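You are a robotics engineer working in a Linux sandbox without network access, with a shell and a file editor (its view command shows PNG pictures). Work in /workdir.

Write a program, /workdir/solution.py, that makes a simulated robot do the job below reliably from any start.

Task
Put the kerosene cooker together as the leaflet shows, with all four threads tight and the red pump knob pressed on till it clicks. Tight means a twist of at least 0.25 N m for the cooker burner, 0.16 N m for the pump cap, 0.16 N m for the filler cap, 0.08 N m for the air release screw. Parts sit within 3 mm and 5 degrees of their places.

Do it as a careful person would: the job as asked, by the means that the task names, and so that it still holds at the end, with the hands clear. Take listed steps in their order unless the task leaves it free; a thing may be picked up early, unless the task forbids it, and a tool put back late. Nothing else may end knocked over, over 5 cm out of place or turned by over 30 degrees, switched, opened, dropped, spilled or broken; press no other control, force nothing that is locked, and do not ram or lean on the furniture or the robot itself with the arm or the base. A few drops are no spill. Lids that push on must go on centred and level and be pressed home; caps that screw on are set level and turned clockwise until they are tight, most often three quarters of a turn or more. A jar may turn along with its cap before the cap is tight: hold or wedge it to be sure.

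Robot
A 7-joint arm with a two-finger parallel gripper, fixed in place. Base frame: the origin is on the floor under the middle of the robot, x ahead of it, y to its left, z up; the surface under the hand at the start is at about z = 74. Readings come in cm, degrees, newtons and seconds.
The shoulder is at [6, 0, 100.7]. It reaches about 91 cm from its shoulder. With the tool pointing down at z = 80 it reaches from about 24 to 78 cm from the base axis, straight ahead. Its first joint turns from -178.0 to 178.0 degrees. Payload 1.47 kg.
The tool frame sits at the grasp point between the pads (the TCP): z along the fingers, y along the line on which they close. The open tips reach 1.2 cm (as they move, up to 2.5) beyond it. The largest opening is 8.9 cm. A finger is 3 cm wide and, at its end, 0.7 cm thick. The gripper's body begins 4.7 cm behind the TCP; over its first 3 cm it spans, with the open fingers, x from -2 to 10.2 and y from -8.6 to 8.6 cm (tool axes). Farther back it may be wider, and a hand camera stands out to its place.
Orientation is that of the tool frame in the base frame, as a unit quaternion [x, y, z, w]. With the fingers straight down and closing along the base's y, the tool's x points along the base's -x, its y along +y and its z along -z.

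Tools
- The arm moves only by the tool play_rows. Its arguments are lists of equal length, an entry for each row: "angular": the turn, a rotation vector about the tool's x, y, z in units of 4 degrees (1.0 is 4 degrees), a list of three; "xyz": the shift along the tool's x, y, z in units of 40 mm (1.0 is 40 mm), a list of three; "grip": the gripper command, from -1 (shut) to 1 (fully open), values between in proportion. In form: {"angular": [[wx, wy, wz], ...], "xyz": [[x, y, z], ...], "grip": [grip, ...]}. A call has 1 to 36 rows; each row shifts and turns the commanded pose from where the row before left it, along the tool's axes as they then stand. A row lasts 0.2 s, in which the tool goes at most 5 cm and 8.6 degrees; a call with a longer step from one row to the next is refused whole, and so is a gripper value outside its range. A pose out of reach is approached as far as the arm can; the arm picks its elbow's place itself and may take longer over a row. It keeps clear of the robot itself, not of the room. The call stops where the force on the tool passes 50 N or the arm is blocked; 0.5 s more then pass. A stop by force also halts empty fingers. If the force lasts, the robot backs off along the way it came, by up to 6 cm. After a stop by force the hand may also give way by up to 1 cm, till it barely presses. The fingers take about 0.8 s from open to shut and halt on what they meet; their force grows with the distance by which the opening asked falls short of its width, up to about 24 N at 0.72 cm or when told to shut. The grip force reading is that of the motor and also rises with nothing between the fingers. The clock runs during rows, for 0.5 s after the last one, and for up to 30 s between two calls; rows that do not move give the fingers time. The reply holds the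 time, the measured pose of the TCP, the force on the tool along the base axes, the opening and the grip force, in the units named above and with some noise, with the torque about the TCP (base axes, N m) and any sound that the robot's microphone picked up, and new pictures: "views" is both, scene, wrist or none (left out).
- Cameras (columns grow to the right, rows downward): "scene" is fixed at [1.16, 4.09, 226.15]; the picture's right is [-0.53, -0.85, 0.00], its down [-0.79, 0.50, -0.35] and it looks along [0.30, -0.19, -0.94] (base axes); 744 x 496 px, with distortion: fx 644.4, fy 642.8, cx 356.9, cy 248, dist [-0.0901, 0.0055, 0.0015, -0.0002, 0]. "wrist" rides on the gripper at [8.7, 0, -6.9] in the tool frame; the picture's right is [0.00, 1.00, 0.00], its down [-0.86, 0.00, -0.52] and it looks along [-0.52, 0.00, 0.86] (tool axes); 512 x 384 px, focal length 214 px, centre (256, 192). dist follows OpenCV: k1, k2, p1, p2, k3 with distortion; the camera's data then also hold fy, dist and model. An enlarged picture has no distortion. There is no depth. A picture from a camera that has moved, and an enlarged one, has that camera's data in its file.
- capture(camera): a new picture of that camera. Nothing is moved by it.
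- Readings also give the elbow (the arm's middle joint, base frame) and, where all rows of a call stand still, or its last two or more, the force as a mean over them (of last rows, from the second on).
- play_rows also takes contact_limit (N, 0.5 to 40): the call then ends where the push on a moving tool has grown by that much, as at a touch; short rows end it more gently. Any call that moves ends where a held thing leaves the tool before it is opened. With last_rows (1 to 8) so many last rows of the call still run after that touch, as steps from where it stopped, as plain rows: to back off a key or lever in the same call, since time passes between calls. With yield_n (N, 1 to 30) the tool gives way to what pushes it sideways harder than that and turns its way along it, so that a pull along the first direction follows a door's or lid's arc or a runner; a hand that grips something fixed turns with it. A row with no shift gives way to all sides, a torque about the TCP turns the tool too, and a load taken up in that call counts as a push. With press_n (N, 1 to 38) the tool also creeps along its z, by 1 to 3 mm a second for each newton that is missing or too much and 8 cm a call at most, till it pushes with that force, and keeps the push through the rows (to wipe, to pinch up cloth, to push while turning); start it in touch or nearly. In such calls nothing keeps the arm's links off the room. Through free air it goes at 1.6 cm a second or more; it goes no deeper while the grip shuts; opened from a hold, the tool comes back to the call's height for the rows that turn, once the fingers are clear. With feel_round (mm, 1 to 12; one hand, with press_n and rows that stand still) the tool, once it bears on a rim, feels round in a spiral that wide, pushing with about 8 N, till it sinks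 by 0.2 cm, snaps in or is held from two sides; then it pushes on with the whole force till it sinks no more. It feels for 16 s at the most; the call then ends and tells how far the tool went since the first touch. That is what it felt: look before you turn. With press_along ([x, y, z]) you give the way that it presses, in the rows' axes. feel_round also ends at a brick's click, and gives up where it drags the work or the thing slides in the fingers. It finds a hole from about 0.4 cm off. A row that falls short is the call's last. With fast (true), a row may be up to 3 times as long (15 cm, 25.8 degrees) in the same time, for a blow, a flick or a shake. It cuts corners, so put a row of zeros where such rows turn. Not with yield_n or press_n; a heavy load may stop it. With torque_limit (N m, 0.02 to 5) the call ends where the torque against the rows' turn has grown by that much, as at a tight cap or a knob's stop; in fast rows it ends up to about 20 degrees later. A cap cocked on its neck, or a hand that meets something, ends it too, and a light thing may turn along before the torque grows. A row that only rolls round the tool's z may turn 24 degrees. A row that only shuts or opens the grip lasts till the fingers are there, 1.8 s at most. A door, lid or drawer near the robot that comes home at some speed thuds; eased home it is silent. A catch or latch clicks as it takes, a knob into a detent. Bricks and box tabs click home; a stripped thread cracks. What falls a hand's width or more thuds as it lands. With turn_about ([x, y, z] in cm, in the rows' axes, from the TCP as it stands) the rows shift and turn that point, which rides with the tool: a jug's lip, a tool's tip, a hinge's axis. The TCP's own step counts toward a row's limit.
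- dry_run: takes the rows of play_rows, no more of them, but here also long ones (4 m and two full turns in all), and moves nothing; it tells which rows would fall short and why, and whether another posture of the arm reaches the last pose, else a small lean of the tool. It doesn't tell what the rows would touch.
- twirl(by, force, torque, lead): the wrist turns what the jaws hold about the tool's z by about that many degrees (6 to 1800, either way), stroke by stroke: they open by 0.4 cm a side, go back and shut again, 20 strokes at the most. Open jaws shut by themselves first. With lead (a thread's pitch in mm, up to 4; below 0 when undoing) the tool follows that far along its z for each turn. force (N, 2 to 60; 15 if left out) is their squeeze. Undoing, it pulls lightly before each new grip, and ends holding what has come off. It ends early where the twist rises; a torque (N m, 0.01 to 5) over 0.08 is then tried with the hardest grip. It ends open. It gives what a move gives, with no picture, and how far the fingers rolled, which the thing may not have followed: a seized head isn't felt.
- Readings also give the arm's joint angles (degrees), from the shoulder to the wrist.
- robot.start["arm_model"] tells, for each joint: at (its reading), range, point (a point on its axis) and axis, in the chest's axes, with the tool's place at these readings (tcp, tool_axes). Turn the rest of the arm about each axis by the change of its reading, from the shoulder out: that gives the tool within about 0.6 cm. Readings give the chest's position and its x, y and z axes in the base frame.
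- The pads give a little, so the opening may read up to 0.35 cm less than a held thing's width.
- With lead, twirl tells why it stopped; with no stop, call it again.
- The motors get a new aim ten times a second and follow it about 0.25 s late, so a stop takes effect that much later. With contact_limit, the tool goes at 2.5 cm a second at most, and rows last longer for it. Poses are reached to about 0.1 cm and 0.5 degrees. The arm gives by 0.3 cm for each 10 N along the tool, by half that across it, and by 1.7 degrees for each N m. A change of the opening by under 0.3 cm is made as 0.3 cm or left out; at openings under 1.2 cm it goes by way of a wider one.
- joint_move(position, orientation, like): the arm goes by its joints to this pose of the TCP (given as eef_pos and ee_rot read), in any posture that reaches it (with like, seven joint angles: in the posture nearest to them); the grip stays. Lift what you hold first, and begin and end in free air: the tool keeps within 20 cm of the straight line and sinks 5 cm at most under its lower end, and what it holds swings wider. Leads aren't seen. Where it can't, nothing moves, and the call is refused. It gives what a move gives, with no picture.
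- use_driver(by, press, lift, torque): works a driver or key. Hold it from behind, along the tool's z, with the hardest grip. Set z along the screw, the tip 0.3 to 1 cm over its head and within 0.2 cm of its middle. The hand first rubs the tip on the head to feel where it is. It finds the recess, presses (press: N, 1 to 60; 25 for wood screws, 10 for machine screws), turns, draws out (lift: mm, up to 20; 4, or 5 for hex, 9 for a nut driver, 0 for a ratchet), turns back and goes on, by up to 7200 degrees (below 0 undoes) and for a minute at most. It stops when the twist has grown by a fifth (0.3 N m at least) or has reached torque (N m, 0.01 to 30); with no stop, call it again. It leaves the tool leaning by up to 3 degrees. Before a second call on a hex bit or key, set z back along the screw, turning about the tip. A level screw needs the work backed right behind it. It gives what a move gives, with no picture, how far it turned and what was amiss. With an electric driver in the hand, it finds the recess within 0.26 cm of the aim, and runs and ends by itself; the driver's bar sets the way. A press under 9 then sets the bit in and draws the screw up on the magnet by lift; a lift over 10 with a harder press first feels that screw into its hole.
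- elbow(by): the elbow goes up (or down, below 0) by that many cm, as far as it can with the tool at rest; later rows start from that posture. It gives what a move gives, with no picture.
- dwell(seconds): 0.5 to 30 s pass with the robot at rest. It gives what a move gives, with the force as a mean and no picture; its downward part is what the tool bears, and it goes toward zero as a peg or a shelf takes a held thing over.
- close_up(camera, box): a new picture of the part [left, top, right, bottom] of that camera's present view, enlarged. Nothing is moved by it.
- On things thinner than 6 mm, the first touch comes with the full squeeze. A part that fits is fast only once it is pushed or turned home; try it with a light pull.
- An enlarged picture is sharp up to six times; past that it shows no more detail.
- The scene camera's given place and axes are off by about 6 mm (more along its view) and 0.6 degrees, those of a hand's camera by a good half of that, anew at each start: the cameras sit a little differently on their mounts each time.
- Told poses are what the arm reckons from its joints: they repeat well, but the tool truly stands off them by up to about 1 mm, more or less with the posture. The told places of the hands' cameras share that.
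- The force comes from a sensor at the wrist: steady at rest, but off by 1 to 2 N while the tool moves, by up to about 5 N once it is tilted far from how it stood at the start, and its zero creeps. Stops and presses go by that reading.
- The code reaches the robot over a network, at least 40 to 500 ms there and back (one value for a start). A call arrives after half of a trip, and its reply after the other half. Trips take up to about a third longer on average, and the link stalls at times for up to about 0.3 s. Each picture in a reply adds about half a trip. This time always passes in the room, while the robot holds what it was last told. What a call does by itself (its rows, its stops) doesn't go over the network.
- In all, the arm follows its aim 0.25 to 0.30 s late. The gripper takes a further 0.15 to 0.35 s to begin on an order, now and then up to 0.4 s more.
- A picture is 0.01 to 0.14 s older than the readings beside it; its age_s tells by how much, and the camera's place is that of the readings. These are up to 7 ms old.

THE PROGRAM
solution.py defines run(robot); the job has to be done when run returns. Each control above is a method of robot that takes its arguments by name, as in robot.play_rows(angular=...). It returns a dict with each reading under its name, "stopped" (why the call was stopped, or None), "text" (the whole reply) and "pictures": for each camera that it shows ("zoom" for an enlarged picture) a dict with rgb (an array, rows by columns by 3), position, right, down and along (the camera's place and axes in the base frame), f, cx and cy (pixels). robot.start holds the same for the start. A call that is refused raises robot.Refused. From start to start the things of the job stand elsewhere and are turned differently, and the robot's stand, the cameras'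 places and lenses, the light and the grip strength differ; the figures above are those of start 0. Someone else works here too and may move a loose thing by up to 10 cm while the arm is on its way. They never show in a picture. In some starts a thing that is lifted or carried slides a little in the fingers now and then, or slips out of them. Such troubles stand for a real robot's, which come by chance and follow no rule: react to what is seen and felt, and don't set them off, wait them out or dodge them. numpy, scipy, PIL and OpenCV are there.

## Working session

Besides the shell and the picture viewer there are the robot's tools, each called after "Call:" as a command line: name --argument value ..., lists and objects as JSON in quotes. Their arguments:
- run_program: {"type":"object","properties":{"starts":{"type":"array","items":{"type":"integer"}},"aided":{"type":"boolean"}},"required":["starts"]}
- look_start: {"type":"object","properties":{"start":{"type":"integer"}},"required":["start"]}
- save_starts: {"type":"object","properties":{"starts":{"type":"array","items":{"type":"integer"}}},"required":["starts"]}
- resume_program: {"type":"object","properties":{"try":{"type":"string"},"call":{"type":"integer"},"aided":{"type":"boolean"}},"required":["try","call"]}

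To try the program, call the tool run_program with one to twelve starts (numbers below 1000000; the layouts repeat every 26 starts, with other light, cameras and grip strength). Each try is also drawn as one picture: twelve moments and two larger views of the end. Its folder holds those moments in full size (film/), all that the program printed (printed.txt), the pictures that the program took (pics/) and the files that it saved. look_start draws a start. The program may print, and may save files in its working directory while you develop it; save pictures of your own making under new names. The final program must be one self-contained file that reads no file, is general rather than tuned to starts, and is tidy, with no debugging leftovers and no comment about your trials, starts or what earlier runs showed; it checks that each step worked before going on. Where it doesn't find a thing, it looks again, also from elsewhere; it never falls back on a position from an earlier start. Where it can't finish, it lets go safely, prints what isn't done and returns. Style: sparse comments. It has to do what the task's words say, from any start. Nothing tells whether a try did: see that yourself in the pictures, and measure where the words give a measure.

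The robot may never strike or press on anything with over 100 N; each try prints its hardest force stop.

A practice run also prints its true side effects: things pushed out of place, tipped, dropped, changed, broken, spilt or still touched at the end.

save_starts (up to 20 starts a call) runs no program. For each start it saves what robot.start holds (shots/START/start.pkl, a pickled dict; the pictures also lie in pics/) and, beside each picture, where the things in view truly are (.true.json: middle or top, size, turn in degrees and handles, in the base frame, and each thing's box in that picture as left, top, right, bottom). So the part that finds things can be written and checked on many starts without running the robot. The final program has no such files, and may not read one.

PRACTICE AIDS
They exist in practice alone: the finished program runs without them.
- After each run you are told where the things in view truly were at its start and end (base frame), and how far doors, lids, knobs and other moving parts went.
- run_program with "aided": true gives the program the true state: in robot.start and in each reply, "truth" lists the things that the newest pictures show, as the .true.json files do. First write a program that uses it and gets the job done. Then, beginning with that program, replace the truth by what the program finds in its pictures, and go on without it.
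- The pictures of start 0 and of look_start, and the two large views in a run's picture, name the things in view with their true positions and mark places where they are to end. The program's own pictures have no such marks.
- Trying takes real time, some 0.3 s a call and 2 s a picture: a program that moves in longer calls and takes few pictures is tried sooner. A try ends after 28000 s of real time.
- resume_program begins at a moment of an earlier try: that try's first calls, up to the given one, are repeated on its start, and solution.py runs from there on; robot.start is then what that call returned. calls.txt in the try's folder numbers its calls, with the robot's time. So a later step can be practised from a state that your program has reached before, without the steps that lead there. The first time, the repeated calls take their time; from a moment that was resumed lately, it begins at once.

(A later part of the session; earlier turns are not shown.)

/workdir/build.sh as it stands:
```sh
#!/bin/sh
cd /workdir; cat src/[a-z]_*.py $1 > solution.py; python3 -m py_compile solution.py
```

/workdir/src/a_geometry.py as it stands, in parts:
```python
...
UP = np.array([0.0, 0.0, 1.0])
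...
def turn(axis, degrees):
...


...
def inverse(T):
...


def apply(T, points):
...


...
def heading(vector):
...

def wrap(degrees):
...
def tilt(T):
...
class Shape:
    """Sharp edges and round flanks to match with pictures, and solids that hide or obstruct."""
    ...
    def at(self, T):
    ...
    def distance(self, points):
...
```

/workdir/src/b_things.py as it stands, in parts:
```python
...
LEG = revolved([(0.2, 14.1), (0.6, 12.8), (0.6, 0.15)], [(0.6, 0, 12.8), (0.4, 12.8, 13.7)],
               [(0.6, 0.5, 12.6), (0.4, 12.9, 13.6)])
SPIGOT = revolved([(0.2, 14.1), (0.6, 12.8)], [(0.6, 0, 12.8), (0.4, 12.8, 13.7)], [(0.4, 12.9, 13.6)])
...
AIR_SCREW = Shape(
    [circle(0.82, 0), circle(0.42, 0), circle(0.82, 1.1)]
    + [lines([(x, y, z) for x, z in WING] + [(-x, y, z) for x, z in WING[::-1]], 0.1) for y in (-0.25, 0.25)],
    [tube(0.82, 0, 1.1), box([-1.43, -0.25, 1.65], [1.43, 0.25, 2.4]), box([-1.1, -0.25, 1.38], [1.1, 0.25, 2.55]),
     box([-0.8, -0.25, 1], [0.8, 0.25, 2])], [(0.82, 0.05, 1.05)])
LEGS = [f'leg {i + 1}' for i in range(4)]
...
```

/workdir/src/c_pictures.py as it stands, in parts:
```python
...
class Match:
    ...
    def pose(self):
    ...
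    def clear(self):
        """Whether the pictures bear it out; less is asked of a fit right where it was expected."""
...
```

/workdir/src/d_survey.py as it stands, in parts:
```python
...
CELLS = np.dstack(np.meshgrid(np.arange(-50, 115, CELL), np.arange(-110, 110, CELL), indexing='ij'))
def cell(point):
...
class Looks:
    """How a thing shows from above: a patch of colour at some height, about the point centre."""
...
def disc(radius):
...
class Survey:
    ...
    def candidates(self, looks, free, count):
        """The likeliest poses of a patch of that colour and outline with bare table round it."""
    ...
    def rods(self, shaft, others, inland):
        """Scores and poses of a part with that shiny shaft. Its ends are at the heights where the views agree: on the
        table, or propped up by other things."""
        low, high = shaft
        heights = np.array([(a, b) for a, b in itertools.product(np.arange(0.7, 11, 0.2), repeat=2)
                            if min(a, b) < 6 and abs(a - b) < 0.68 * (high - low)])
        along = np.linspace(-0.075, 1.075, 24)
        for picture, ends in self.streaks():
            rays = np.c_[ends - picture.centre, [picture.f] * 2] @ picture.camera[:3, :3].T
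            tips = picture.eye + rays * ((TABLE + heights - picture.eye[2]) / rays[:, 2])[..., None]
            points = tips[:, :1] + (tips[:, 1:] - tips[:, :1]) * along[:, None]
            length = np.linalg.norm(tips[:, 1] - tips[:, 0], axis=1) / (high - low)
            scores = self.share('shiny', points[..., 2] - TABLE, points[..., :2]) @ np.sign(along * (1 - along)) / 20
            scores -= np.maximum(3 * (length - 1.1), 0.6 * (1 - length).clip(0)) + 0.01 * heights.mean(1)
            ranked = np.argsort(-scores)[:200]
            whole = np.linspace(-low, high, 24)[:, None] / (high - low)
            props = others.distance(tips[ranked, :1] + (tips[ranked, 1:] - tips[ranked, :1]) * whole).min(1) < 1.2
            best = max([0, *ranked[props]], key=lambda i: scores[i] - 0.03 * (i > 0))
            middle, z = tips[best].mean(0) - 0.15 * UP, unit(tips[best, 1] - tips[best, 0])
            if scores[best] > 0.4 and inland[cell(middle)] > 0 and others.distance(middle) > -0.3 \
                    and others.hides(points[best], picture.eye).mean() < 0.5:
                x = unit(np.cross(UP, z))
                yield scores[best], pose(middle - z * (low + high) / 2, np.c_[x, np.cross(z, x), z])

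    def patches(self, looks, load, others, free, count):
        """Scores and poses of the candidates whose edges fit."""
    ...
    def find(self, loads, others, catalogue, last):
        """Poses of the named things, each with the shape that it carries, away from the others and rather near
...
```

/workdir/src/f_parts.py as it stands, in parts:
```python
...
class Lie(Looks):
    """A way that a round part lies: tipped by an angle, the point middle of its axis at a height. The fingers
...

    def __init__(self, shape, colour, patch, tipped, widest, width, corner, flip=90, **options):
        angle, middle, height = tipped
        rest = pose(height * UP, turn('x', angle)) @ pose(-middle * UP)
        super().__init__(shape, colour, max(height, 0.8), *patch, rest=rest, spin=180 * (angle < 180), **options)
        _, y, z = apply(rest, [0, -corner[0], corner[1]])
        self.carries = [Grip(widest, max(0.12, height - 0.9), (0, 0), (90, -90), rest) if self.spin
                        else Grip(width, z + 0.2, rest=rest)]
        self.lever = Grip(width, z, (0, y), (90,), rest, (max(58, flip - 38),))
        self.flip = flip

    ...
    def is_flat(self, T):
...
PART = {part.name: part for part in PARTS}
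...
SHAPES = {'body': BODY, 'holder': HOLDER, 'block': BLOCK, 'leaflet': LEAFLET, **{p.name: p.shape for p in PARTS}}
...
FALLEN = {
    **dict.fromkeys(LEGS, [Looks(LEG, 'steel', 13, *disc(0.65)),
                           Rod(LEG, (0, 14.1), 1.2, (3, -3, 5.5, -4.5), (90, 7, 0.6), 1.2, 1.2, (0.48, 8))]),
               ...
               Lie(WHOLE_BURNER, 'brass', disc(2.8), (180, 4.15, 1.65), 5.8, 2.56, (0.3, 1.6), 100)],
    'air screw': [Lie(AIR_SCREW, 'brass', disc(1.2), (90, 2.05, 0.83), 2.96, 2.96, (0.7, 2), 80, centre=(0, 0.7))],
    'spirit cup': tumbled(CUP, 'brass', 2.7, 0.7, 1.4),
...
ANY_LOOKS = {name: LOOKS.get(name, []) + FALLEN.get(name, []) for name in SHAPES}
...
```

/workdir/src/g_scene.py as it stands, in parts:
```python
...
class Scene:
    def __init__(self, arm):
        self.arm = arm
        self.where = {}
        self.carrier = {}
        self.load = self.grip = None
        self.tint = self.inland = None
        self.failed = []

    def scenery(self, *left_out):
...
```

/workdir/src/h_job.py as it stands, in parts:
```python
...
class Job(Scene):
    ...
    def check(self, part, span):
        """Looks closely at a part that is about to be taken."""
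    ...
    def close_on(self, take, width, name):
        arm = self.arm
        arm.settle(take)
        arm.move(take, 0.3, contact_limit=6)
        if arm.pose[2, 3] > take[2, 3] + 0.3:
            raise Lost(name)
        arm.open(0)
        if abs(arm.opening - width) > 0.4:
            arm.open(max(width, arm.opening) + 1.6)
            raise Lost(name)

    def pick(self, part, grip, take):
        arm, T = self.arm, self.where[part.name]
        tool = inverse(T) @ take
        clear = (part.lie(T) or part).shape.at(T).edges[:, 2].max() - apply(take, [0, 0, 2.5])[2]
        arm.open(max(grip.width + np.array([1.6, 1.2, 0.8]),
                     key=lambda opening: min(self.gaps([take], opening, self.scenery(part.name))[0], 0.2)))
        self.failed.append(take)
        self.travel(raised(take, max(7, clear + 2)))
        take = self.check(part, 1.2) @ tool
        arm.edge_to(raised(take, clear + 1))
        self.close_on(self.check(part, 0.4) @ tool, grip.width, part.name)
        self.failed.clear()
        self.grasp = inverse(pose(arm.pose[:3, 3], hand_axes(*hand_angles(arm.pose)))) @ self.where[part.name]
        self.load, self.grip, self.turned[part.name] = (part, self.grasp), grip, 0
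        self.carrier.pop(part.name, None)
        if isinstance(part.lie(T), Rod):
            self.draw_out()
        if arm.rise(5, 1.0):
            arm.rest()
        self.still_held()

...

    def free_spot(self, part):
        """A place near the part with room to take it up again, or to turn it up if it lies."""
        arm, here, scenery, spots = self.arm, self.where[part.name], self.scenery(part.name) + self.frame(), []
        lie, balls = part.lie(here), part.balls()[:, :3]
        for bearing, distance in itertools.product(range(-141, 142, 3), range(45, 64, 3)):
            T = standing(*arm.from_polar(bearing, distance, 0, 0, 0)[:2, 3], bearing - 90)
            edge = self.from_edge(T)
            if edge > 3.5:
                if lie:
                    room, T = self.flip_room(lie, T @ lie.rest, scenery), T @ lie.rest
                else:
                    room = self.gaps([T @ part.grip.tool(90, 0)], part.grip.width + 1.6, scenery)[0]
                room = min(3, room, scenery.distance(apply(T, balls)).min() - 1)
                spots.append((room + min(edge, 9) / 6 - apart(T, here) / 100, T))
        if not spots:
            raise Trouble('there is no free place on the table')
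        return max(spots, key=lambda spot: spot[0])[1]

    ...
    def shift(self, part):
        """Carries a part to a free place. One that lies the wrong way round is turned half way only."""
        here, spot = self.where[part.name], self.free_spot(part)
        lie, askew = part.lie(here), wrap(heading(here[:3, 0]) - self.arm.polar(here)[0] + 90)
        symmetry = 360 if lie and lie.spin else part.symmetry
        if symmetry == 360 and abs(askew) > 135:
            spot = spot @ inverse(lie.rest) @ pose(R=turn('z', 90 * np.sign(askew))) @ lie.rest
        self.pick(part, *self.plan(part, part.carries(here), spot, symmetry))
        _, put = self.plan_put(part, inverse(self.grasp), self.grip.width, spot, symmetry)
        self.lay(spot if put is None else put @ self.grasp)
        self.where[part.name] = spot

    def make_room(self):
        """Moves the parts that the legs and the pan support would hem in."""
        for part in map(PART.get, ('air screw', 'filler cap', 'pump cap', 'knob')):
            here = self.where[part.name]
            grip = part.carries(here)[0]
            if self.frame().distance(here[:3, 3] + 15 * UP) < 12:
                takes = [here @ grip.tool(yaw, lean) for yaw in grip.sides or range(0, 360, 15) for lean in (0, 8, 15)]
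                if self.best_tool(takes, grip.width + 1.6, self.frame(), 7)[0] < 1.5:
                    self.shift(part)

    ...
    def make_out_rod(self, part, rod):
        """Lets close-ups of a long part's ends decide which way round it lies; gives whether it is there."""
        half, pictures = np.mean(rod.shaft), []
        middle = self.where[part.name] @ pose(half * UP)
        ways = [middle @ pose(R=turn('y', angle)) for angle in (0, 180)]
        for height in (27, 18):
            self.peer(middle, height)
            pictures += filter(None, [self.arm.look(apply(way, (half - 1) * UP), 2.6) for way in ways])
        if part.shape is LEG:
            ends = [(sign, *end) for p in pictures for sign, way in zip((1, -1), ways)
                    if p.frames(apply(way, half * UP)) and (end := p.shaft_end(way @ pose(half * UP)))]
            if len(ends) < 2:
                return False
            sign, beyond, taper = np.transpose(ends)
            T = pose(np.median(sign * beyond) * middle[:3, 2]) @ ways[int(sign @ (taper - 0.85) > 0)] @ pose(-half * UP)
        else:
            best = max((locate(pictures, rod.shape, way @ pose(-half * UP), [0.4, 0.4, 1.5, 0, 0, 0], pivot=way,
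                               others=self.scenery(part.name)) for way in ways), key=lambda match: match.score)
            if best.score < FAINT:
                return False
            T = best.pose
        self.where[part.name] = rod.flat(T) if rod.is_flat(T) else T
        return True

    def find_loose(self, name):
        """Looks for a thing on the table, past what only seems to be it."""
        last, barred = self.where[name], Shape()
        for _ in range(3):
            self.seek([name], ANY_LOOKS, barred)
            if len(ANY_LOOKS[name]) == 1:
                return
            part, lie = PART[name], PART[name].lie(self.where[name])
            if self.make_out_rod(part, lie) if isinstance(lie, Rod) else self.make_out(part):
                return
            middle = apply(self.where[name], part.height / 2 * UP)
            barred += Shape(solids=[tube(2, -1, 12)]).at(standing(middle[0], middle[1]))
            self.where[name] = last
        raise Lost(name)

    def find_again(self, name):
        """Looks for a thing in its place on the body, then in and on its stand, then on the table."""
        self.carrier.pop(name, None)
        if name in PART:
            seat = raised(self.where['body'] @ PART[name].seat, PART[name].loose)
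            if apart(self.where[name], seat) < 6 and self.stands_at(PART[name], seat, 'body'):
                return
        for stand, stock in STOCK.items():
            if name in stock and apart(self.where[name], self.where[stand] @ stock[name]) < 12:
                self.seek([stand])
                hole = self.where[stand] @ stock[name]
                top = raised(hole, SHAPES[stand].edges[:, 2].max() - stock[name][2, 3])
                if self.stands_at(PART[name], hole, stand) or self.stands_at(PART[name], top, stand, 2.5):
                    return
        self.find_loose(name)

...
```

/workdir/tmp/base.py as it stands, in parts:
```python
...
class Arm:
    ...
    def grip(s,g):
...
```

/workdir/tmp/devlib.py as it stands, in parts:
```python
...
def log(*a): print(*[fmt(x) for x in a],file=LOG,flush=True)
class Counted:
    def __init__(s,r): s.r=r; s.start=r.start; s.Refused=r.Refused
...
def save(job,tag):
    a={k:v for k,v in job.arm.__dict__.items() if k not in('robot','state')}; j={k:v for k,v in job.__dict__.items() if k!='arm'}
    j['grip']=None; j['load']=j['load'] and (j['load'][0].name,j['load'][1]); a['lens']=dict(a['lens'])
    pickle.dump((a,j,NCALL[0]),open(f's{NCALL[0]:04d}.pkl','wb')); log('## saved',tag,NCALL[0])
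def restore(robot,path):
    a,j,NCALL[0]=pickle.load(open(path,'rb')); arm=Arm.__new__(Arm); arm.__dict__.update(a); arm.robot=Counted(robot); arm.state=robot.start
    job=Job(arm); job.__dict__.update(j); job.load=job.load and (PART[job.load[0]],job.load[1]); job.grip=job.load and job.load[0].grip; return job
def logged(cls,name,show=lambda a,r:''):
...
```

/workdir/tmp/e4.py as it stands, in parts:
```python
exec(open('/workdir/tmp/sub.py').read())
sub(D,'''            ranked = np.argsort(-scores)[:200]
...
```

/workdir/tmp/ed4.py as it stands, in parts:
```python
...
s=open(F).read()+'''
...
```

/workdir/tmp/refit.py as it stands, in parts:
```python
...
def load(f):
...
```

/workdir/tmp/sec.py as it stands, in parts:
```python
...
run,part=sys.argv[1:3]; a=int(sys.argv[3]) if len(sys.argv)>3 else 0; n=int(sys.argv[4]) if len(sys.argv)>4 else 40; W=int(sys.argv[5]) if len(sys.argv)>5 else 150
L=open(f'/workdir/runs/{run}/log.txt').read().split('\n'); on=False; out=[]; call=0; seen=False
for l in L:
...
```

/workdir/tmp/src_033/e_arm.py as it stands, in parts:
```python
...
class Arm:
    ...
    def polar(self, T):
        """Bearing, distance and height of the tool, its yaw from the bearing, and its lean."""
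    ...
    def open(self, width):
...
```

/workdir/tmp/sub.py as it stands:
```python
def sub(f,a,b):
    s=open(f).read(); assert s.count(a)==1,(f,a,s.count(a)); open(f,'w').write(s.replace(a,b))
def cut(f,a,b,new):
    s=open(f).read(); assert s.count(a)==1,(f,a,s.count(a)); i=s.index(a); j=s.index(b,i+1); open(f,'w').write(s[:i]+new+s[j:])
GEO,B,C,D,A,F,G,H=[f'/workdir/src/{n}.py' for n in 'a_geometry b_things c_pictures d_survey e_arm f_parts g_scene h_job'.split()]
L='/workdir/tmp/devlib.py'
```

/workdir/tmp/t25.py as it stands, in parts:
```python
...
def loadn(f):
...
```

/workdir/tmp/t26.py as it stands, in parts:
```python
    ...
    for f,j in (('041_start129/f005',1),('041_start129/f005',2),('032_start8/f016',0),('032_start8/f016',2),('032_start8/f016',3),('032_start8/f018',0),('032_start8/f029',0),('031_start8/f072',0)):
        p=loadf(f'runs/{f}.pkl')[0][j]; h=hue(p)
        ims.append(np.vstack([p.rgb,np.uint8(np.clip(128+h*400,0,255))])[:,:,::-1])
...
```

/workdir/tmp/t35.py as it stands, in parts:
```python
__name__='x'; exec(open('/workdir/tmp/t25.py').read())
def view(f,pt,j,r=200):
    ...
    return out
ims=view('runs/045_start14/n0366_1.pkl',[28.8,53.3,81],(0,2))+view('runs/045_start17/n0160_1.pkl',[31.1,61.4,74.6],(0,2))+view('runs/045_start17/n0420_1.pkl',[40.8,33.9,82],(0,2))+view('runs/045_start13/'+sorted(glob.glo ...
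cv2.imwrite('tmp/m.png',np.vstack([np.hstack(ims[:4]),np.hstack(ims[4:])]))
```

```bash
cd /workdir && cat > tmp/e5.py <<'E'
exec(open('/workdir/tmp/sub.py').read())
sub(D,'''        heights = np.array([(a, b) for a, b in itertools.product(np.arange(0.7, 11, 0.2), repeat=2)
                            if min(a, b) < 6 and abs(a - b) < 0.68 * (high - low)])
''','''        heights = np.array([h for h in itertools.product(np.arange(0.7, 11, 0.2), repeat=2) if min(h) < 6])
''')
sub(D,'''+ 0.01 * heights.mean(1)
''','''+ 0.01 * heights.mean(1)
            scores[np.ptp(heights, axis=1) > 0.66 * length * (high - low)] = 0
''')
sub(D,'''inland[cell(middle)] > 0 and others.distance(middle) > -0.3 \\
''','''inland[cell(middle)] > 0 and np.mean(others.distance(points[best]) < 0.4) < 0.3 \\
''')
sub(F,"flip=90, **options):","flip=90, roll=0, **options):")
sub(F,'''        super().__init__(shape, colour, max(height, 0.8), *patch, rest=rest, spin=180 * (angle < 180), **options)
        _, y, z = apply(rest, [0, -corner[0], corner[1]])
''','''        _, y, z = apply(rest, [0, -corner[0], corner[1]])
        rest = rest @ pose(R=turn('z', roll))
        super().__init__(shape, colour, max(height, 0.8), *patch, rest=rest, spin=180 * (angle < 180), **options)
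''')
sub(F,'''(0.7, 2), 80, centre=(0, 0.7))],''','''(0.7, 2), 80, centre=(0, 0.7)),
                  Lie(AIR_SCREW, 'brass', disc(1.2), (69, 0.55, 0.96), 1.64, 1.64, (0.9, 0.75), 69, 90)],''')
sub(H,"stand, 2.5):","stand, 3.2):")
sub(H,'''    def free_spot(self, part):
        """A place near the part with room to take it up again, or to turn it up if it lies."""''','''    def free_spot(self, part, askew):
        """A place near the part with room to take it up again, or to turn it up if it lies."""''')
sub(H,"scenery), T @ lie.rest\n","scenery), T @ pose(R=turn('z', askew)) @ lie.rest\n")
sub(H,'''        here, spot = self.where[part.name], self.free_spot(part)
        lie, askew = part.lie(here), wrap(heading(here[:3, 0]) - self.arm.polar(here)[0] + 90)
        symmetry = 360 if lie and lie.spin else part.symmetry
        if symmetry == 360 and abs(askew) > 135:
            spot = spot @ inverse(lie.rest) @ pose(R=turn('z', 90 * np.sign(askew))) @ lie.rest
''','''        here = self.where[part.name]
        lie, askew = part.lie(here), wrap(heading(-here[:3, 2]) - self.arm.polar(here)[0])
        symmetry = 360 if lie and lie.spin else part.symmetry
        spot = self.free_spot(part, 90 * np.sign(askew) * (symmetry == 360 and abs(askew) > 135))
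''')
sub(H,'''            if len(ends) < 2:
                return False
            sign, beyond, taper = np.transpose(ends)
''','''            if len(ends) < 2:
                return not rod.is_flat(self.where[part.name])
            sign, beyond, taper = np.transpose(ends)
''')
sub(H,'''        self.close_on(self.check(part, 0.4) @ tool, grip.width, part.name)
        self.failed.clear()
''','''        self.close_on(self.check(part, 0.4) @ tool, grip.width, part.name)
        self.failed, self.empty = [], Shape()
''')
sub(H,'''        if abs(arm.opening - width) > 0.4:
            arm.open(max''','''        if abs(arm.opening - width) > 0.4:
            if arm.opening < 0.2 and name in LEGS and tilt(self.where[name]) > 45:
                self.empty += LEG.at(self.where[name])
            arm.open(max''')
sub(H,"last, barred = self.where[name], Shape()","last, barred = self.where[name], self.empty")
sub(G,"        self.failed = []\n","        self.failed, self.empty = [], Shape()\n")
sub(L,"j['grip']=None;","j['grip']=None; j['empty']=None;")
sub(L,"job.grip=job.load and job.load[0].grip;","job.grip=job.load and job.load[0].grip; job.empty=Shape();")
E
python3 tmp/e5.py; ./build.sh tmp/devlib.py; python3 -c "import solution"; cat > tmp/t36.py <<'E'
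__name__='x'; exec(open('/workdir/tmp/t25.py').read())
import re
for run in sys.argv[1:]:
    L=open(f'runs/{run}/log.txt').read().split('\n'); want=None
    for l in L:
        if l.startswith('DROP') and ('leg' in l or 'plunger' in l) and 'unseen' not in l:
            m=re.match(r'DROP (.*) tilt (\d+).* at (\[.*?\])',l); want=m[1],int(m[2]),np.array(eval(m[3]))
        elif want and l.startswith('-- note') and want[0] in l and 'holder' not in l:
            f=f'runs/{run}/n{int(l.split()[2]):04d}_1.pkl'; s,names,w=loadn(f); name=names[0]
            r=s.find({name:Shape()},sum((SHAPES[n].at(T) for n,T in w.items() if n!=name),Shape()),ANY_LOOKS,w).get(name)
            print(run[9:],want[0],want[1],'->','none' if r is None else (round(tilt(r)),np.round(apply(r,PART[name].height/2*UP)-want[2],1).tolist()),end=' | '); want=None
    print()
E
(python3 tmp/t36.py 045_start{12,13,14,15} > tmp/o1.txt & python3 tmp/t36.py 045_start{17,1,3,8} > tmp/o2.txt; wait; cat tmp/o1.txt tmp/o2.txt)
```

```text
12 leg 1 25 -> (131, [18.5, -16.5, -4.6]) | 12 leg 3 79 -> (75, [0.0, -0.5, -0.2]) | 12 plunger 91 -> (90, [0.1, -0.0, -0.2]) | 
13 leg 1 62 -> (49, [-2.6, -0.8, 0.7]) | 13 leg 2 90 -> (90, [-0.1, -0.1, -0.0]) | 13 leg 3 90 -> (90, [0.1, -0.0, -0.0]) | 13 plunger 91 -> (62, [-1.6, 18.0, 3.8]) | 
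14 leg 1 90 -> (90, [0.3, -0.1, -0.0]) | 14 leg 2 0 -> none | 14 leg 3 74 -> (75, [0.2, -0.1, -0.2]) | 14 plunger 91 -> (90, [-0.0, -0.3, -0.2]) | 
15 leg 1 90 -> (88, [-0.0, 0.0, -0.2]) | 15 leg 2 108 -> (108, [0.1, 0.1, 0.2]) | 15 leg 3 90 -> (90, [0.0, 0.0, -0.0]) | 15 plunger 0 -> (0, [-0.1, 0.0, 0.0]) | 
17 leg 1 90 -> (90, [-0.3, -0.3, -0.0]) | 17 leg 2 0 -> (61, [-10.7, 24.4, -4.3]) | 17 leg 3 54 -> none | 17 plunger 91 -> (90, [0.1, -0.5, -0.2]) | 
1 leg 1 102 -> (102, [-0.0, -0.1, -0.2]) | 1 leg 2 90 -> (90, [-0.0, 0.1, -0.0]) | 1 leg 3 68 -> (69, [-0.2, -0.4, 0.2]) | 1 plunger 0 -> (116, [7.9, 19.1, -3.8]) | 
3 leg 1 90 -> (90, [0.1, -0.0, -0.0]) | 3 leg 2 101 -> (104, [0.2, 0.1, -0.1]) | 3 leg 3 90 -> (92, [0.1, 0.2, -0.0]) | 3 plunger 91 -> (90, [-0.4, 2.7, -0.2]) | 
8 leg 1 90 -> (90, [-0.1, -0.2, -0.0]) | 8 leg 2 94 -> (94, [0.0, -0.1, -0.1]) | 8 leg 3 71 -> (73, [-0.0, -0.2, 0.2]) | 8 plunger 91 -> (90, [0.2, -3.2, -0.2]) | 
```

```bash
cd /workdir && cat > tmp/t37.py <<'E'
__name__='x'; exec(open('/workdir/tmp/t25.py').read())
for f,c in (('045_start14/n0366_1',[28.8,53.3]),('045_start17/n0420_1',[40.8,33.9])):
    s,names,w=loadn(f'runs/{f}.pkl'); others=sum((SHAPES[n].at(T) for n,T in w.items() if n!=names[0]),Shape())
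    for lk in (Looks(LEG,'steel',13,*disc(.65)),Looks(SPIGOT,'shiny',13.3,*disc(.5)),Looks(SPIGOT,'steel',13.3,*disc(.5))):
        free=np.maximum(1-np.linalg.norm(CELLS-c,axis=-1)/40,.5)
        print(f,lk.colour,[(round(float(a),2),np.round(T[:2,3]-c,1).tolist()) for a,T in s.candidates(lk,free,4)],[(round(float(a),2),np.round(T[:2,3]-c,1).tolist()) for a,T in s.patches(lk,Shape(),others,free,6)])
E
python3 tmp/t37.py
```

```text
045_start14/n0366_1 steel [(0.94, [-20.8, 2.3]), (0.91, [22.4, -8.1]), (0.89, [-0.0, -0.1]), (0.85, [6.8, -3.3])] [(0.61, [0.2, -0.0])]
045_start14/n0366_1 shiny [(0.91, [-0.0, -0.1]), (0.87, [-20.8, 2.3]), (0.62, [26.4, -6.5]), (0.6, [34.8, -14.1])] [(0.72, [0.2, -0.0]), (0.3, [-9.2, 3.9])]
045_start14/n0366_1 steel [(1.03, [-0.0, -0.1]), (0.86, [22.0, -8.1]), (0.85, [27.6, -25.7]), (0.85, [23.6, -20.9])] [(0.73, [0.2, -0.0]), (0.34, [22.9, -8.2]), (0.3, [23.4, -20.8]), (0.31, [26.0, -22.1])]
045_start17/n0420_1 steel [(1.05, [6.0, 2.9]), (0.99, [-20.0, 9.7]), (0.98, [-0.0, 0.1]), (0.97, [16.0, -1.9])] [(0.47, [-0.1, -0.0])]
045_start17/n0420_1 shiny [(1.11, [-0.0, 0.1]), (0.94, [-20.0, 9.3]), (0.86, [16.8, -28.7]), (0.6, [-11.6, 17.3])] [(0.3, [-19.4, 9.8])]
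045_start17/n0420_1 steel [(1.24, [6.0, 2.9]), (1.21, [-0.0, 0.1]), (1.09, [2.8, 6.5]), (0.99, [-20.0, 9.3])] [(0.31, [-19.4, 9.8])]
```

```bash
cd /workdir && cat > tmp/e6.py <<'E'
exec(open('/workdir/tmp/sub.py').read())
sub(F,"[Looks(LEG, 'steel', 13, *disc(0.65)),","[Looks(LEG, 'shiny', 13.3, *disc(0.5)),")
E
python3 tmp/e6.py; python3 tmp/t36.py 045_start14;  ./build.sh tmp/devlib.py; python3 -c "import solution"; cp -r src tmp/src_046; cat tmp/audit.py | head -30
```

```text
14 leg 1 90 -> (90, [0.3, -0.1, -0.0]) | 14 leg 2 0 -> (0, [0.2, -0.0, 0.0]) | 14 leg 3 74 -> (0, [-5.2, 2.2, 4.5]) | 14 plunger 91 -> (90, [-0.0, -0.3, -0.2]) | 
"""forces, contacts, thread totals"""
import re,sys,ast
for f in sys.argv[1:]:
    part=None; out=[]; th={}
    for l in open(f+'/log.txt'):
        if l.startswith('== '): part=l[3:].strip()
        m=re.match(r'    \. (\d+) ([\d.]+)s (\w+) (\d*) ?(\{.*?\})? ?(\[.*?\]) F (\[.*?\]) M (\[.*?\]) o ([-\d.]+)',l)
        if m:
            F=ast.literal_eval(m[7]); M=ast.literal_eval(m[8]); n=sum(x*x for x in F)**.5
            opt=m[5] or ''
            if 'torque_limit' in opt:
                s=re.search(r'stopped in row (\d+)',l); th.setdefault(part,[0,0,0])[0]+=15*int(s[1] if s else m[4])
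            if part in th and abs(M[2])>abs(th[part][1]): th[part][1]=M[2]; th[part][2]=ast.literal_eval(m[6])[2]
            if n>9 and 'press_n' not in opt and not(part=='knob'): out.append(f'{part}#{m[1]}:{n:.0f}N')
            if 'out of reach' in l and m[3]!='elbow': out.append(f'{part}#{m[1]}:short')
            if 'feel_round' in l: out.append(f'{part}#{m[1]}:feel')
            h=re.search(r"heard: [^']*",l)
            if h: out.append(f'{part}#{m[1]}:{h[0]}')
        if l.startswith('!!'): out.append('!!'+l[11:].strip()[:28])
    print(f[5:],th); print('    ',' '.join(out[:24]))
```

Call:
run_program --starts '[131,132,133,134,135,136,137,138]'

```text
start 131: the program ran to its end; ended at 1394 s after 673 calls; force stops 0; side effects: ps key on the floor; picture: runs/046_start131/film.png
truly, at the start (base frame, cm): kerosene cooker body middle [68.4, -3.7, 80.1], turned -72.0 degrees; spirit cup middle [47.8, -4.6, 74.7], turned -156.0 degrees; inner burner cap middle [50.1, 17.2, 75.2], turned 4.0 degrees; outer burner cap middle [84.3, 25.6, 75.6], turned -160.0 degrees; wind ring middle [47.3, 42.5, 75.3], turned -120.0 degrees; cooker leg middle [61.7, 34.5, 81.6], turned -80.0 degrees; cooker leg middle [62.6, 29.2, 81.6], turned -80.0 degrees; cooker leg middle [63.5, 23.9, 81.6], turned -80.0 degrees; cooker leg middle [64.3, 18.7, 81.6], turned -80.0 degrees; pan support middle [68.3, -33.0, 75.0], turned -83.0 degrees; pump plunger middle [48.4, -29.2, 79.5], turned -102.0 degrees; cooker burner middle [47.3, 4.5, 76.9], turned -155.0 degrees; pump cap middle [49.6, -46.9, 74.7], turned 13.0 degrees; pump knob middle [48.2, -12.9, 75.0], turned -160.0 degrees; filler cap middle [70.9, -51.3, 74.8], turned 133.0 degrees; air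 release screw middle [46.7, -19.0, 74.7], turned -161.0 degrees
truly, at the end (base frame, cm): kerosene cooker body middle [65.7, -3.1, 80.1], turned -75.0 degrees; spirit cup middle [64.0, 3.5, 79.9], turned -112.0 degrees; outer burner cap middle [64.0, 3.5, 85.7], turned -176.0 degrees; wind ring middle [64.0, 3.5, 85.1], turned -165.0 degrees; cooker leg middle [73.1, -1.9, 82.2], turned -105.0 degrees; cooker leg middle [58.6, -5.7, 82.2], turned -106.0 degrees; cooker leg middle [69.3, 12.6, 82.2], turned -85.0 degrees; pan support middle [64.0, 3.4, 89.0], turned -75.0 degrees; pump plunger middle [48.4, -29.2, 79.5], turned -102.0 degrees; cooker burner middle [64.0, 3.5, 82.4], turned -173.0 degrees; pump cap middle [49.6, -46.9, 74.7], turned 13.0 degrees; pump knob middle [48.2, -12.9, 75.0], turned -160.0 degrees; filler cap middle [70.9, -51.3, 74.8], turned 133.0 degrees; leaflet middle [96.3, -11.4, 87.3], turned -92.0 degrees
leg 2: the body is not where it was
leg 2: the body is not where it was
pan support: the pan support is not where it was
pan support: the pan support is not where it was
air screw: the air screw is not where it was
air screw: stopped on the way (stopped in row 5: the force on the tool changed by as much as was asked)
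air screw: stopped on the way (stopped in row 4: the force on the tool changed by as much as was asked)
air screw: stopped on the way (stopped in row 4: the force on the tool changed by as much as was asked)
air screw: stopped on the way (stopped in row 4: the force on the tool changed by as much as was asked)
air screw: stopped on the way (stopped in row 4: the force on the tool changed by as much as was asked)
air screw: stopped on the way (stopped in row 4: the force on the tool changed by as much as was asked)
air screw: stopped on the way (stopped in row 4: the force on the tool changed by as much as was asked)
Stopped: stopped on the way (stopped in row 4: the force on the tool changed by as much as was asked). Not fitted: air screw, filler cap, plunger, pump cap, knob.

start 132: the program ran to its end; ended at 1508 s after 721 calls; force stops 0; side effects: none; picture: runs/046_start132/film.png
truly, at the start (base frame, cm): kerosene cooker body middle [49.7, 31.4, 80.1], turned -52.0 degrees; spirit cup middle [27.5, 41.8, 74.7], turned -62.0 degrees; inner burner cap middle [8.4, 42.3, 75.2], turned -25.0 degrees; outer burner cap middle [1.1, 49.9, 75.6], turned -114.0 degrees; wind ring middle [35.8, 19.6, 75.3], turned -54.0 degrees; cooker leg middle [30.5, 66.5, 81.6], turned -64.0 degrees; cooker leg middle [32.7, 61.7, 81.6], turned -64.0 degrees; cooker leg middle [35.1, 56.9, 81.6], turned -64.0 degrees; cooker leg middle [37.4, 52.1, 81.6], turned -64.0 degrees; pan support middle [80.7, 12.5, 75.0], turned -129.0 degrees; pump plunger middle [58.9, 2.2, 79.5], turned -23.0 degrees; cooker burner middle [26.0, 29.3, 76.9], turned 17.0 degrees; pump cap middle [46.7, 10.5, 74.7], turned 17.0 degrees; pump knob middle [50.9, -3.5,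 75.0], turned 123.0 degrees; filler cap middle [70.3, -1.3, 74.8], turned -63.0 degrees; air release screw middle [66.4, -6.1, 74.7], turned 145.0 degrees
truly, at the end (base frame, cm): kerosene cooker body middle [49.6, 31.4, 80.1], turned -52.0 degrees; spirit cup middle [45.4, 36.7, 79.9], turned -68.0 degrees; outer burner cap middle [45.5, 36.8, 85.7], turned -167.0 degrees; wind ring middle [45.5, 36.8, 85.1], turned -46.0 degrees; cooker leg middle [56.0, 35.4, 82.2], turned -98.0 degrees; cooker leg middle [44.1, 26.2, 82.2], turned -97.0 degrees; cooker leg middle [46.8, 47.3, 82.2], turned -67.0 degrees; cooker leg middle [34.9, 38.0, 82.2], turned -68.0 degrees; pan support middle [45.5, 36.7, 89.0], turned -142.0 degrees; pump plunger middle [60.7, 26.8, 84.9], turned -7.0 degrees; cooker burner middle [45.5, 36.7, 82.4], turned -22.0 degrees; pump cap middle [60.8, 26.8, 86.0], turned 34.0 degrees; pump knob middle [60.7, 26.8, 89.7], turned 145.0 degrees; filler cap middle [55.7, 22.9, 85.9], turned -32.0 degrees; air release screw middle [50.8, 19.1, 86.5], turned -62.0 degrees; leaflet middle [65.3, 57.6, 87.3], turned -45.0 degrees
outer cap: the outer cap is not where it was
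The cooker is put together.

start 133: the program ran to its end; ended at 1436 s after 826 calls; force stops 0; side effects: none; picture: runs/046_start133/film.png
truly, at the start (base frame, cm): kerosene cooker body middle [32.1, 37.1, 80.1], turned -48.0 degrees; spirit cup middle [20.5, 77.1, 74.7], turned -135.0 degrees; inner burner cap middle [5.5, 50.9, 75.2], turned 144.0 degrees; outer burner cap middle [35.1, 67.1, 75.6], turned -82.0 degrees; wind ring middle [14.5, 53.9, 75.3], turned -4.0 degrees; cooker leg middle [14.8, 70.7, 81.6], turned -45.0 degrees; cooker leg middle [18.6, 67.0, 81.6], turned -45.0 degrees; cooker leg middle [22.4, 63.1, 81.6], turned -45.0 degrees; cooker leg middle [26.2, 59.4, 81.6], turned -45.0 degrees; pan support middle [62.2, 23.4, 75.0], turned -126.0 degrees; pump plunger middle [52.0, 11.7, 79.5], turned -50.0 degrees; cooker burner middle [8.1, 64.8, 76.9], turned 40.0 degrees; pump cap middle [49.0, 42.0, 74.7], turned -127.0 degrees; pump knob middle [65.1, 7.4, 75.0], turned 130.0 degrees; filler cap middle [55.9, 3.8, 74.8], turned -119.0 degrees; air release screw middle [62.8, -3.7, 74.7], turned -36.0 degrees
truly, at the end (base frame, cm): kerosene cooker body middle [32.1, 37.1, 80.1], turned -48.0 degrees; spirit cup middle [27.6, 42.1, 79.9], turned 180.0 degrees; outer burner cap middle [27.5, 42.0, 85.7], turned -82.0 degrees; wind ring middle [27.6, 42.0, 85.1], turned -36.0 degrees; cooker leg middle [38.2, 41.5, 82.2], turned -77.0 degrees; cooker leg middle [27.1, 31.4, 82.2], turned -62.0 degrees; cooker leg middle [28.1, 52.7, 82.2], turned -48.0 degrees; cooker leg middle [17.0, 42.6, 82.2], turned -48.0 degrees; pan support middle [27.6, 42.0, 89.0], turned -138.0 degrees; cooker burner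 middle [27.6, 42.1, 82.4], turned 165.0 degrees; pump cap middle [43.6, 33.3, 86.0], turned -94.0 degrees; pump knob middle [43.6, 33.4, 89.7], turned 172.0 degrees; filler cap middle [38.9, 29.0, 85.9], turned -71.0 degrees; air release screw middle [34.3, 24.9, 86.5], turned -43.0 degrees; wooden plunger holder middle [52.0, 11.7, 76.0], turned -50.0 degrees; leaflet middle [69.3, 57.3, 87.3], turned -29.0 degrees
burner: the burner is not where it was
The cooker is put together.

start 134: the program ran to its end; ended at 1346 s after 757 calls; force stops 0; side effects: none; picture: runs/046_start134/film.png
truly, at the start (base frame, cm): kerosene cooker body middle [49.1, -1.7, 80.1], turned -85.0 degrees; spirit cup middle [51.8, 44.7, 74.7], turned 56.0 degrees; inner burner cap middle [30.2, 31.3, 75.2], turned -7.0 degrees; outer burner cap middle [33.8, -3.0, 75.6], turned -61.0 degrees; wind ring middle [38.3, 31.7, 75.3], turned -106.0 degrees; cooker leg middle [49.5, 36.1, 81.6], turned -92.0 degrees; cooker leg middle [49.2, 30.8, 81.6], turned -92.0 degrees; cooker leg middle [49.0, 25.4, 81.6], turned -92.0 degrees; cooker leg middle [48.8, 20.1, 81.6], turned -92.0 degrees; pan support middle [54.5, -35.6, 75.0], turned 178.0 degrees; pump plunger middle [39.8, -25.6, 79.5], turned -123.0 degrees; cooker burner middle [63.7, 37.2, 76.9], turned 97.0 degrees; pump cap middle [28.8, -21.5, 74.7], turned 158.0 degrees; pump knob middle [32.5, -43.6, 75.0], turned -6.0 degrees; filler cap middle [40.0, -55.8, 74.8], turned 152.0 degrees; air release screw middle [38.3, -36.2, 74.7], turned -90.0 degrees
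truly, at the end (base frame, cm): kerosene cooker body middle [49.0, -1.7, 80.1], turned -85.0 degrees; spirit cup middle [48.4, 5.0, 79.9], turned 15.0 degrees; outer burner cap middle [48.5, 5.1, 85.7], turned -56.0 degrees; wind ring middle [48.4, 5.0, 85.1], turned -146.0 degrees; cooker leg middle [56.6, -1.8, 82.2], turned -130.0 degrees; cooker leg middle [41.6, -3.1, 82.2], turned -145.0 degrees; cooker leg middle [55.3, 13.1, 82.2], turned -100.0 degrees; cooker leg middle [40.4, 11.9, 82.2], turned -100.0 degrees; pan support middle [48.5, 5.0, 89.0], turned -175.0 degrees; pump plunger middle [55.8, -11.7, 84.9], turned -100.0 degrees; cooker burner middle [48.5, 5.0, 82.4], turned 55.0 degrees; pump cap middle [55.9, -11.6, 86.0], turned -157.0 degrees; pump knob middle [55.8, -11.7, 89.7], turned 43.0 degrees; filler cap middle [49.5, -12.1, 85.9], turned -158.0 degrees; air release screw middle [43.3, -12.7, 86.5], turned -115.0 degrees; leaflet middle [82.0, -10.3, 87.3], turned -94.0 degrees
The cooker is put together.

start 135: the program ran to its end; ended at 1302 s after 740 calls; force stops 0; side effects: none; picture: runs/046_start135/film.png
truly, at the start (base frame, cm): kerosene cooker body middle [40.5, 46.4, 80.1], turned 133.0 degrees; spirit cup middle [22.0, 31.1, 74.7], turned -17.0 degrees; inner burner cap middle [2.1, 71.2, 75.2], turned 36.0 degrees; outer burner cap middle [0.2, 52.0, 75.6], turned 107.0 degrees; wind ring middle [8.5, 47.8, 75.3], turned -133.0 degrees; cooker leg middle [6.8, 67.0, 81.6], turned -26.0 degrees; cooker leg middle [11.6, 64.7, 81.6], turned -26.0 degrees; cooker leg middle [16.5, 62.4, 81.6], turned -26.0 degrees; cooker leg middle [21.2, 60.1, 81.6], turned -26.0 degrees; pan support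 middle [63.7, 29.3, 75.0], turned -57.0 degrees; pump plunger middle [34.9, 18.1, 79.5], turned -20.0 degrees; cooker burner middle [20.3, 73.5, 76.9], turned 152.0 degrees; pump cap middle [40.2, 26.4, 74.7], turned -61.0 degrees; pump knob middle [49.3, 8.0, 75.0], turned -54.0 degrees; filler cap middle [26.4, 39.2, 74.8], turned -38.0 degrees; air release screw middle [50.2, 16.7, 74.7], turned -83.0 degrees
truly, at the end (base frame, cm): kerosene cooker body middle [40.5, 46.2, 80.1], turned 133.0 degrees; spirit cup middle [45.0, 41.3, 79.9], turned -35.0 degrees; outer burner cap middle [45.1, 41.3, 85.7], turned 60.0 degrees; wind ring middle [45.1, 41.2, 85.1], turned -179.0 degrees; cooker leg middle [34.5, 41.6, 82.2], turned -62.0 degrees; cooker leg middle [45.5, 51.8, 82.2], turned -46.0 degrees; cooker leg middle [44.6, 30.6, 82.2], turned -61.0 degrees; cooker leg middle [55.7, 40.8, 82.2], turned -60.0 degrees; pan support middle [45.1, 41.3, 89.0], turned -47.0 degrees; pump plunger middle [29.0, 49.8, 84.9], turned 13.0 degrees; cooker burner middle [45.1, 41.2, 82.4], turned 104.0 degrees; pump cap middle [29.0, 49.8, 86.0], turned 3.0 degrees; pump knob middle [29.0, 49.8, 89.7], turned -11.0 degrees; filler cap middle [33.7, 54.1, 85.9], turned 179.0 degrees; air release screw middle [38.2, 58.3, 86.5], turned -31.0 degrees; wooden leg holder middle [14.0, 63.5, 75.8], turned -26.0 degrees
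air screw: the air screw is not where it was
The cooker is put together.

start 136: the program ran to its end; ended at 1385 s after 716 calls; force stops 0; side effects: none; picture: runs/046_start136/film.png
truly, at the start (base frame, cm): kerosene cooker body middle [48.2, -8.2, 80.1], turned -78.0 degrees; spirit cup middle [30.6, -4.4, 74.7], turned -174.0 degrees; inner burner cap middle [60.7, 29.0, 75.2], turned 59.0 degrees; outer burner cap middle [61.2, 14.3, 75.6], turned 53.0 degrees; wind ring middle [39.6, 17.5, 75.3], turned 73.0 degrees; cooker leg middle [50.8, 32.2, 81.6], turned -98.0 degrees; cooker leg middle [50.0, 26.9, 81.6], turned -98.0 degrees; cooker leg middle [49.2, 21.6, 81.6], turned -98.0 degrees; cooker leg middle [48.4, 16.3, 81.6], turned -98.0 degrees; pan support middle [53.4, -48.8, 75.0], turned 11.0 degrees; pump plunger middle [34.5, -38.4, 79.5], turned -85.0 degrees; cooker burner middle [39.8, 36.2, 76.9], turned -2.0 degrees; pump cap middle [30.1, -22.0, 74.7], turned 47.0 degrees; pump knob middle [43.7, -33.7, 75.0], turned 3.0 degrees; filler cap middle [33.8, -31.1, 74.8], turned -36.0 degrees; air release screw middle [29.5, -45.2, 74.7], turned -132.0 degrees
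truly, at the end (base frame, cm): kerosene cooker body middle [48.1, -8.1, 80.1], turned -78.0 degrees; spirit cup middle [46.7, -1.5, 79.9], turned -161.0 degrees; outer burner cap middle [46.7, -1.6, 85.7], turned 36.0 degrees; wind ring middle [46.7, -1.6, 85.1], turned 116.0 degrees; cooker leg middle [55.6, -7.3, 82.2], turned -138.0 degrees; cooker leg middle [40.9, -10.5, 82.2], turned -153.0 degrees; cooker leg middle [52.4, 7.4, 82.2], turned -108.0 degrees; cooker leg middle [37.8, 4.2, 82.2], turned -108.0 degrees; pan support middle [46.7, -1.6, 89.0], turned 102.0 degrees; pump plunger middle [56.2, -17.1, 84.9], turned -47.0 degrees; cooker burner middle [46.7, -1.6, 82.4], turned -65.0 degrees; pump cap middle [56.2, -17.1, 86.0], turned 83.0 degrees; pump knob middle [56.2, -17.1, 89.7], turned 30.0 degrees; filler cap middle [50.0, -18.4, 85.9], turned 28.0 degrees; air release screw middle [43.9, -19.8, 86.5], turned -121.0 degrees; leaflet middle [79.8, -6.4, 87.3], turned -79.0 degrees
The cooker is put together.

start 137: the program ran to its end; ended at 1445 s after 776 calls; force stops 0; side effects: none; picture: runs/046_start137/film.png
truly, at the start (base frame, cm): kerosene cooker body middle [48.1, 37.3, 80.1], turned -153.0 degrees; spirit cup middle [40.6, 76.7, 74.7], turned -152.0 degrees; inner burner cap middle [48.1, 65.1, 75.2], turned 15.0 degrees; outer burner cap middle [11.8, 55.0, 75.6], turned 84.0 degrees; wind ring middle [25.8, 45.5, 75.3], turned -19.0 degrees; cooker leg middle [20.4, 67.3, 81.6], turned -36.0 degrees; cooker leg middle [24.7, 64.2, 81.6], turned -36.0 degrees; cooker leg middle [29.1, 61.0, 81.6], turned -36.0 degrees; cooker leg middle [33.4, 57.9, 81.6], turned -36.0 degrees; pan support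 middle [84.9, 10.3, 75.0], turned -122.0 degrees; pump plunger middle [60.4, 11.5, 79.5], turned -54.0 degrees; cooker burner middle [8.2, 62.9, 76.9], turned -161.0 degrees; pump cap middle [69.2, 27.4, 74.7], turned -70.0 degrees; pump knob middle [69.9, 1.6, 75.0], turned -98.0 degrees; filler cap middle [53.9, 16.7, 74.8], turned 48.0 degrees; air release screw middle [61.8, 23.5, 74.7], turned -43.0 degrees
truly, at the end (base frame, cm): kerosene cooker body middle [48.1, 37.3, 80.1], turned -153.0 degrees; spirit cup middle [54.1, 40.3, 79.9], turned -170.0 degrees; outer burner cap middle [54.1, 40.3, 85.7], turned 57.0 degrees; wind ring middle [54.1, 40.3, 85.1], turned -52.0 degrees; cooker leg middle [50.7, 30.2, 82.2], turned -93.0 degrees; cooker leg middle [44.0, 43.6, 82.2], turned -63.0 degrees; cooker leg middle [64.2, 37.0, 82.2], turned -78.0 degrees; cooker leg middle [57.4, 50.4, 82.2], turned -63.0 degrees; pan support middle [54.1, 40.3, 89.0], turned -63.0 degrees; cooker burner middle [54.1, 40.3, 82.4], turned 134.0 degrees; pump cap middle [41.4, 27.2, 86.0], turned -53.0 degrees; pump knob middle [41.4, 27.2, 89.7], turned -57.0 degrees; filler cap middle [38.6, 32.9, 85.9], turned 159.0 degrees; air release screw middle [35.8, 38.5, 86.5], turned -31.0 degrees; wooden plunger holder middle [60.4, 11.5, 76.0], turned -54.0 degrees
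spirit cup: the body is not where it was
spirit cup: the body is not where it was
spirit cup: the body is not where it was
spirit cup: the body is not where it was
outer cap: the outer cap is not where it was
The cooker is put together.

start 138: the program ran to its end; ended at 1650 s after 797 calls; force stops 0; side effects: none; picture: runs/046_start138/film.png
truly, at the start (base frame, cm): kerosene cooker body middle [49.2, -5.4, 80.1], turned -88.0 degrees; spirit cup middle [30.8, 1.8, 74.7], turned -61.0 degrees; inner burner cap middle [30.5, 8.7, 75.2], turned 21.0 degrees; outer burner cap middle [32.1, 27.2, 75.6], turned -93.0 degrees; wind ring middle [35.2, 18.2, 75.3], turned 23.0 degrees; cooker leg middle [61.5, 31.3, 81.6], turned -86.0 degrees; cooker leg middle [61.9, 26.0, 81.6], turned -86.0 degrees; cooker leg middle [62.3, 20.7, 81.6], turned -86.0 degrees; cooker leg middle [62.7, 15.4, 81.6], turned -86.0 degrees; pan support middle [53.3, -46.4, 75.0], turned 168.0 degrees; cooker burner middle [39.7, 39.2, 76.9], turned 145.0 degrees; pump cap middle [29.8, -15.7, 74.7], turned -118.0 degrees; pump knob middle [35.0, -53.9, 75.0], turned -22.0 degrees; air release screw middle [46.6, -32.5, 74.7], turned 151.0 degrees; wooden leg holder middle [62.1, 23.3, 75.8], turned -86.0 degrees; leaflet middle [79.4, -6.0, 87.3], turned -93.0 degrees
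truly, at the end (base frame, cm): kerosene cooker body middle [49.2, -5.3, 80.1], turned -88.0 degrees; spirit cup middle [49.0, 1.4, 79.9], turned -59.0 degrees; outer burner cap middle [49.0, 1.5, 85.7], turned -123.0 degrees; wind ring middle [49.1, 1.5, 85.1], turned -5.0 degrees; cooker leg middle [56.7, -5.8, 82.2], turned -133.0 degrees; cooker leg middle [41.7, -6.3, 82.2], turned -118.0 degrees; cooker leg middle [56.3, 9.2, 82.2], turned -88.0 degrees; cooker leg middle [41.2, 8.7, 82.2], turned -88.0 degrees; pan support middle [49.0, 1.5, 89.0], turned -178.0 degrees; cooker burner middle [49.0, 1.4, 82.4], turned 86.0 degrees; pump cap middle [55.5, -15.6, 86.0], turned -81.0 degrees; pump knob middle [55.5, -15.6, 89.7], turned 23.0 degrees; filler cap middle [49.1, -15.8, 85.9], turned 58.0 degrees; air release screw middle [42.9, -16.0, 86.5], turned -118.0 degrees; leaflet middle [79.4, -6.0, 87.3], turned -93.0 degrees; wooden plunger holder middle [35.6, -27.4, 76.0], turned -113.0 degrees
outer cap: the outer cap is not where it was
The cooker is put together.
```

```bash
cd /workdir; python3 tmp/slips.py runs/046_* | cut -c1-260; python3 tmp/audit.py runs/046_start* | grep -v '^046' | cut -c1-260; python3 tmp/sec.py 046_start131 'air screw' 0 24 140
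```

```text
046_start131 ['[leg 2: the body is not w o=1.18]', '[leg 2: the body is not w o=1.15]', 'SLIP pan support #498 row 5/5', 'SLIP pan support #527 row 5/5', 'SLIP air screw #586 row 25/28']
046_start132 ['[outer cap: the outer cap is  o=5.37]']
046_start133 ['[burner: the burner is not o=6.15]']
046_start134 []
046_start135 ['SLIP air screw #415 row 5/5']
046_start136 []
046_start137 ['[spirit cup: the body is not w o=5.36]', '[spirit cup: the body is not w o=5.36]', '[spirit cup: the body is not w o=5.36]', '[spirit cup: the body is not w o=5.36]', '[outer cap: the outer cap is  o=5.39]']
046_start138 ['[outer cap: the outer cap is  o=5.4]']
     spirit cup#87:12N leg 2#334:feel leg 2#344:feel !!the body is not where it was leg 2#385:feel leg 2#395:feel !!the body is not where it was !!the pan support is not where !!the pan support is not where !!the air screw is not where i air screw#587:heard: t
     !!the outer cap is not where i knob#713:heard: snap
     !!the burner is not where it w knob#818:heard: snap
     knob#749:heard: snap
     !!the air screw is not where i knob#732:heard: snap
     knob#708:heard: snap
     !!the body is not where it was !!the body is not where it was !!the body is not where it was !!the body is not where it was !!the outer cap is not where i knob#768:heard: snap
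     !!the outer cap is not where i pump cap#716:feel knob#789:heard: snap
== @
-- free_spot @ [47.1,33.3]
-- plan @ ((0,0),[-24.0,44.0,77.0,-45.0,8.0])
  fit 101 @ 0.67 n 156 x [0.07,-0.07,-1.2] at [46.99,-20.18,75.21] tilt 112
  fit 102 @ 0.66 n 155 x [0.0,-0.02,0.03] at [47.0,-20.2,75.21] tilt 112
 .586 28r [46.48, 23.75, 85.59] F[-0.3, 0.1, 0.8] o0.0 stopped in row 25: the held thing left the tool; the command
!! #586 the @ is not where it was
 .587 8r [46.51, 23.82, 93.57] F[0.5, -0.8, 0.3] o0.0 heard: thud, thud']
-- note 603 missing ['@'] {}
-- note 636 missing [] {'@': [78.6,-11.0,-90,69]}
  fit 103 @ 0.58 n 77 x [1.01,-0.98,22.48] at [77.49,-10.62,74.0]
  fit 104 @ 0.13 n 188 x [1.08,1.48,-8.98] at [81.06,-11.36,75.21] tilt 112
  fit 105 @ 0.2 n 159 x [-0.55,-0.04,28.59] at [79.83,-8.74,74.83] tilt 90
  fit 106 @ 0.58 n 77 x [1.69,-0.7,-67.49] at [77.99,-12.5,74.76] tilt 69
-- free_spot @ [53.1,20.9]
-- plan @ ((0,0),[-9.0,72.0,77.0,-66.0,42.0])
 .646 5r [77.58, -11.09, 87.74] F[-1.8, -0.3, 1.3] o3.18 stopped in row 5: the force on the tool change']
!! #646 stopped on the way (stopped in row 5: the force on the tool changed by as much as was asked)
-- free_spot @ [53.1,20.9]
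-- plan @ ((0,0),[-9.0,73.0,77.0,-66.0,15.0])
 .650 4r [77.78, -12.01, 87.35] F[-0.8, -0.3, 1.5] o2.41 stopped in row 4: the force on the tool change']
!! #650 stopped on the way (stopped in row 4: the force on the tool changed by as much as was asked)
-- free_spot @ [53.1,20.9]
-- plan @ ((0,0),[-9.0,72.0,77.0,-66.0,42.0])
```

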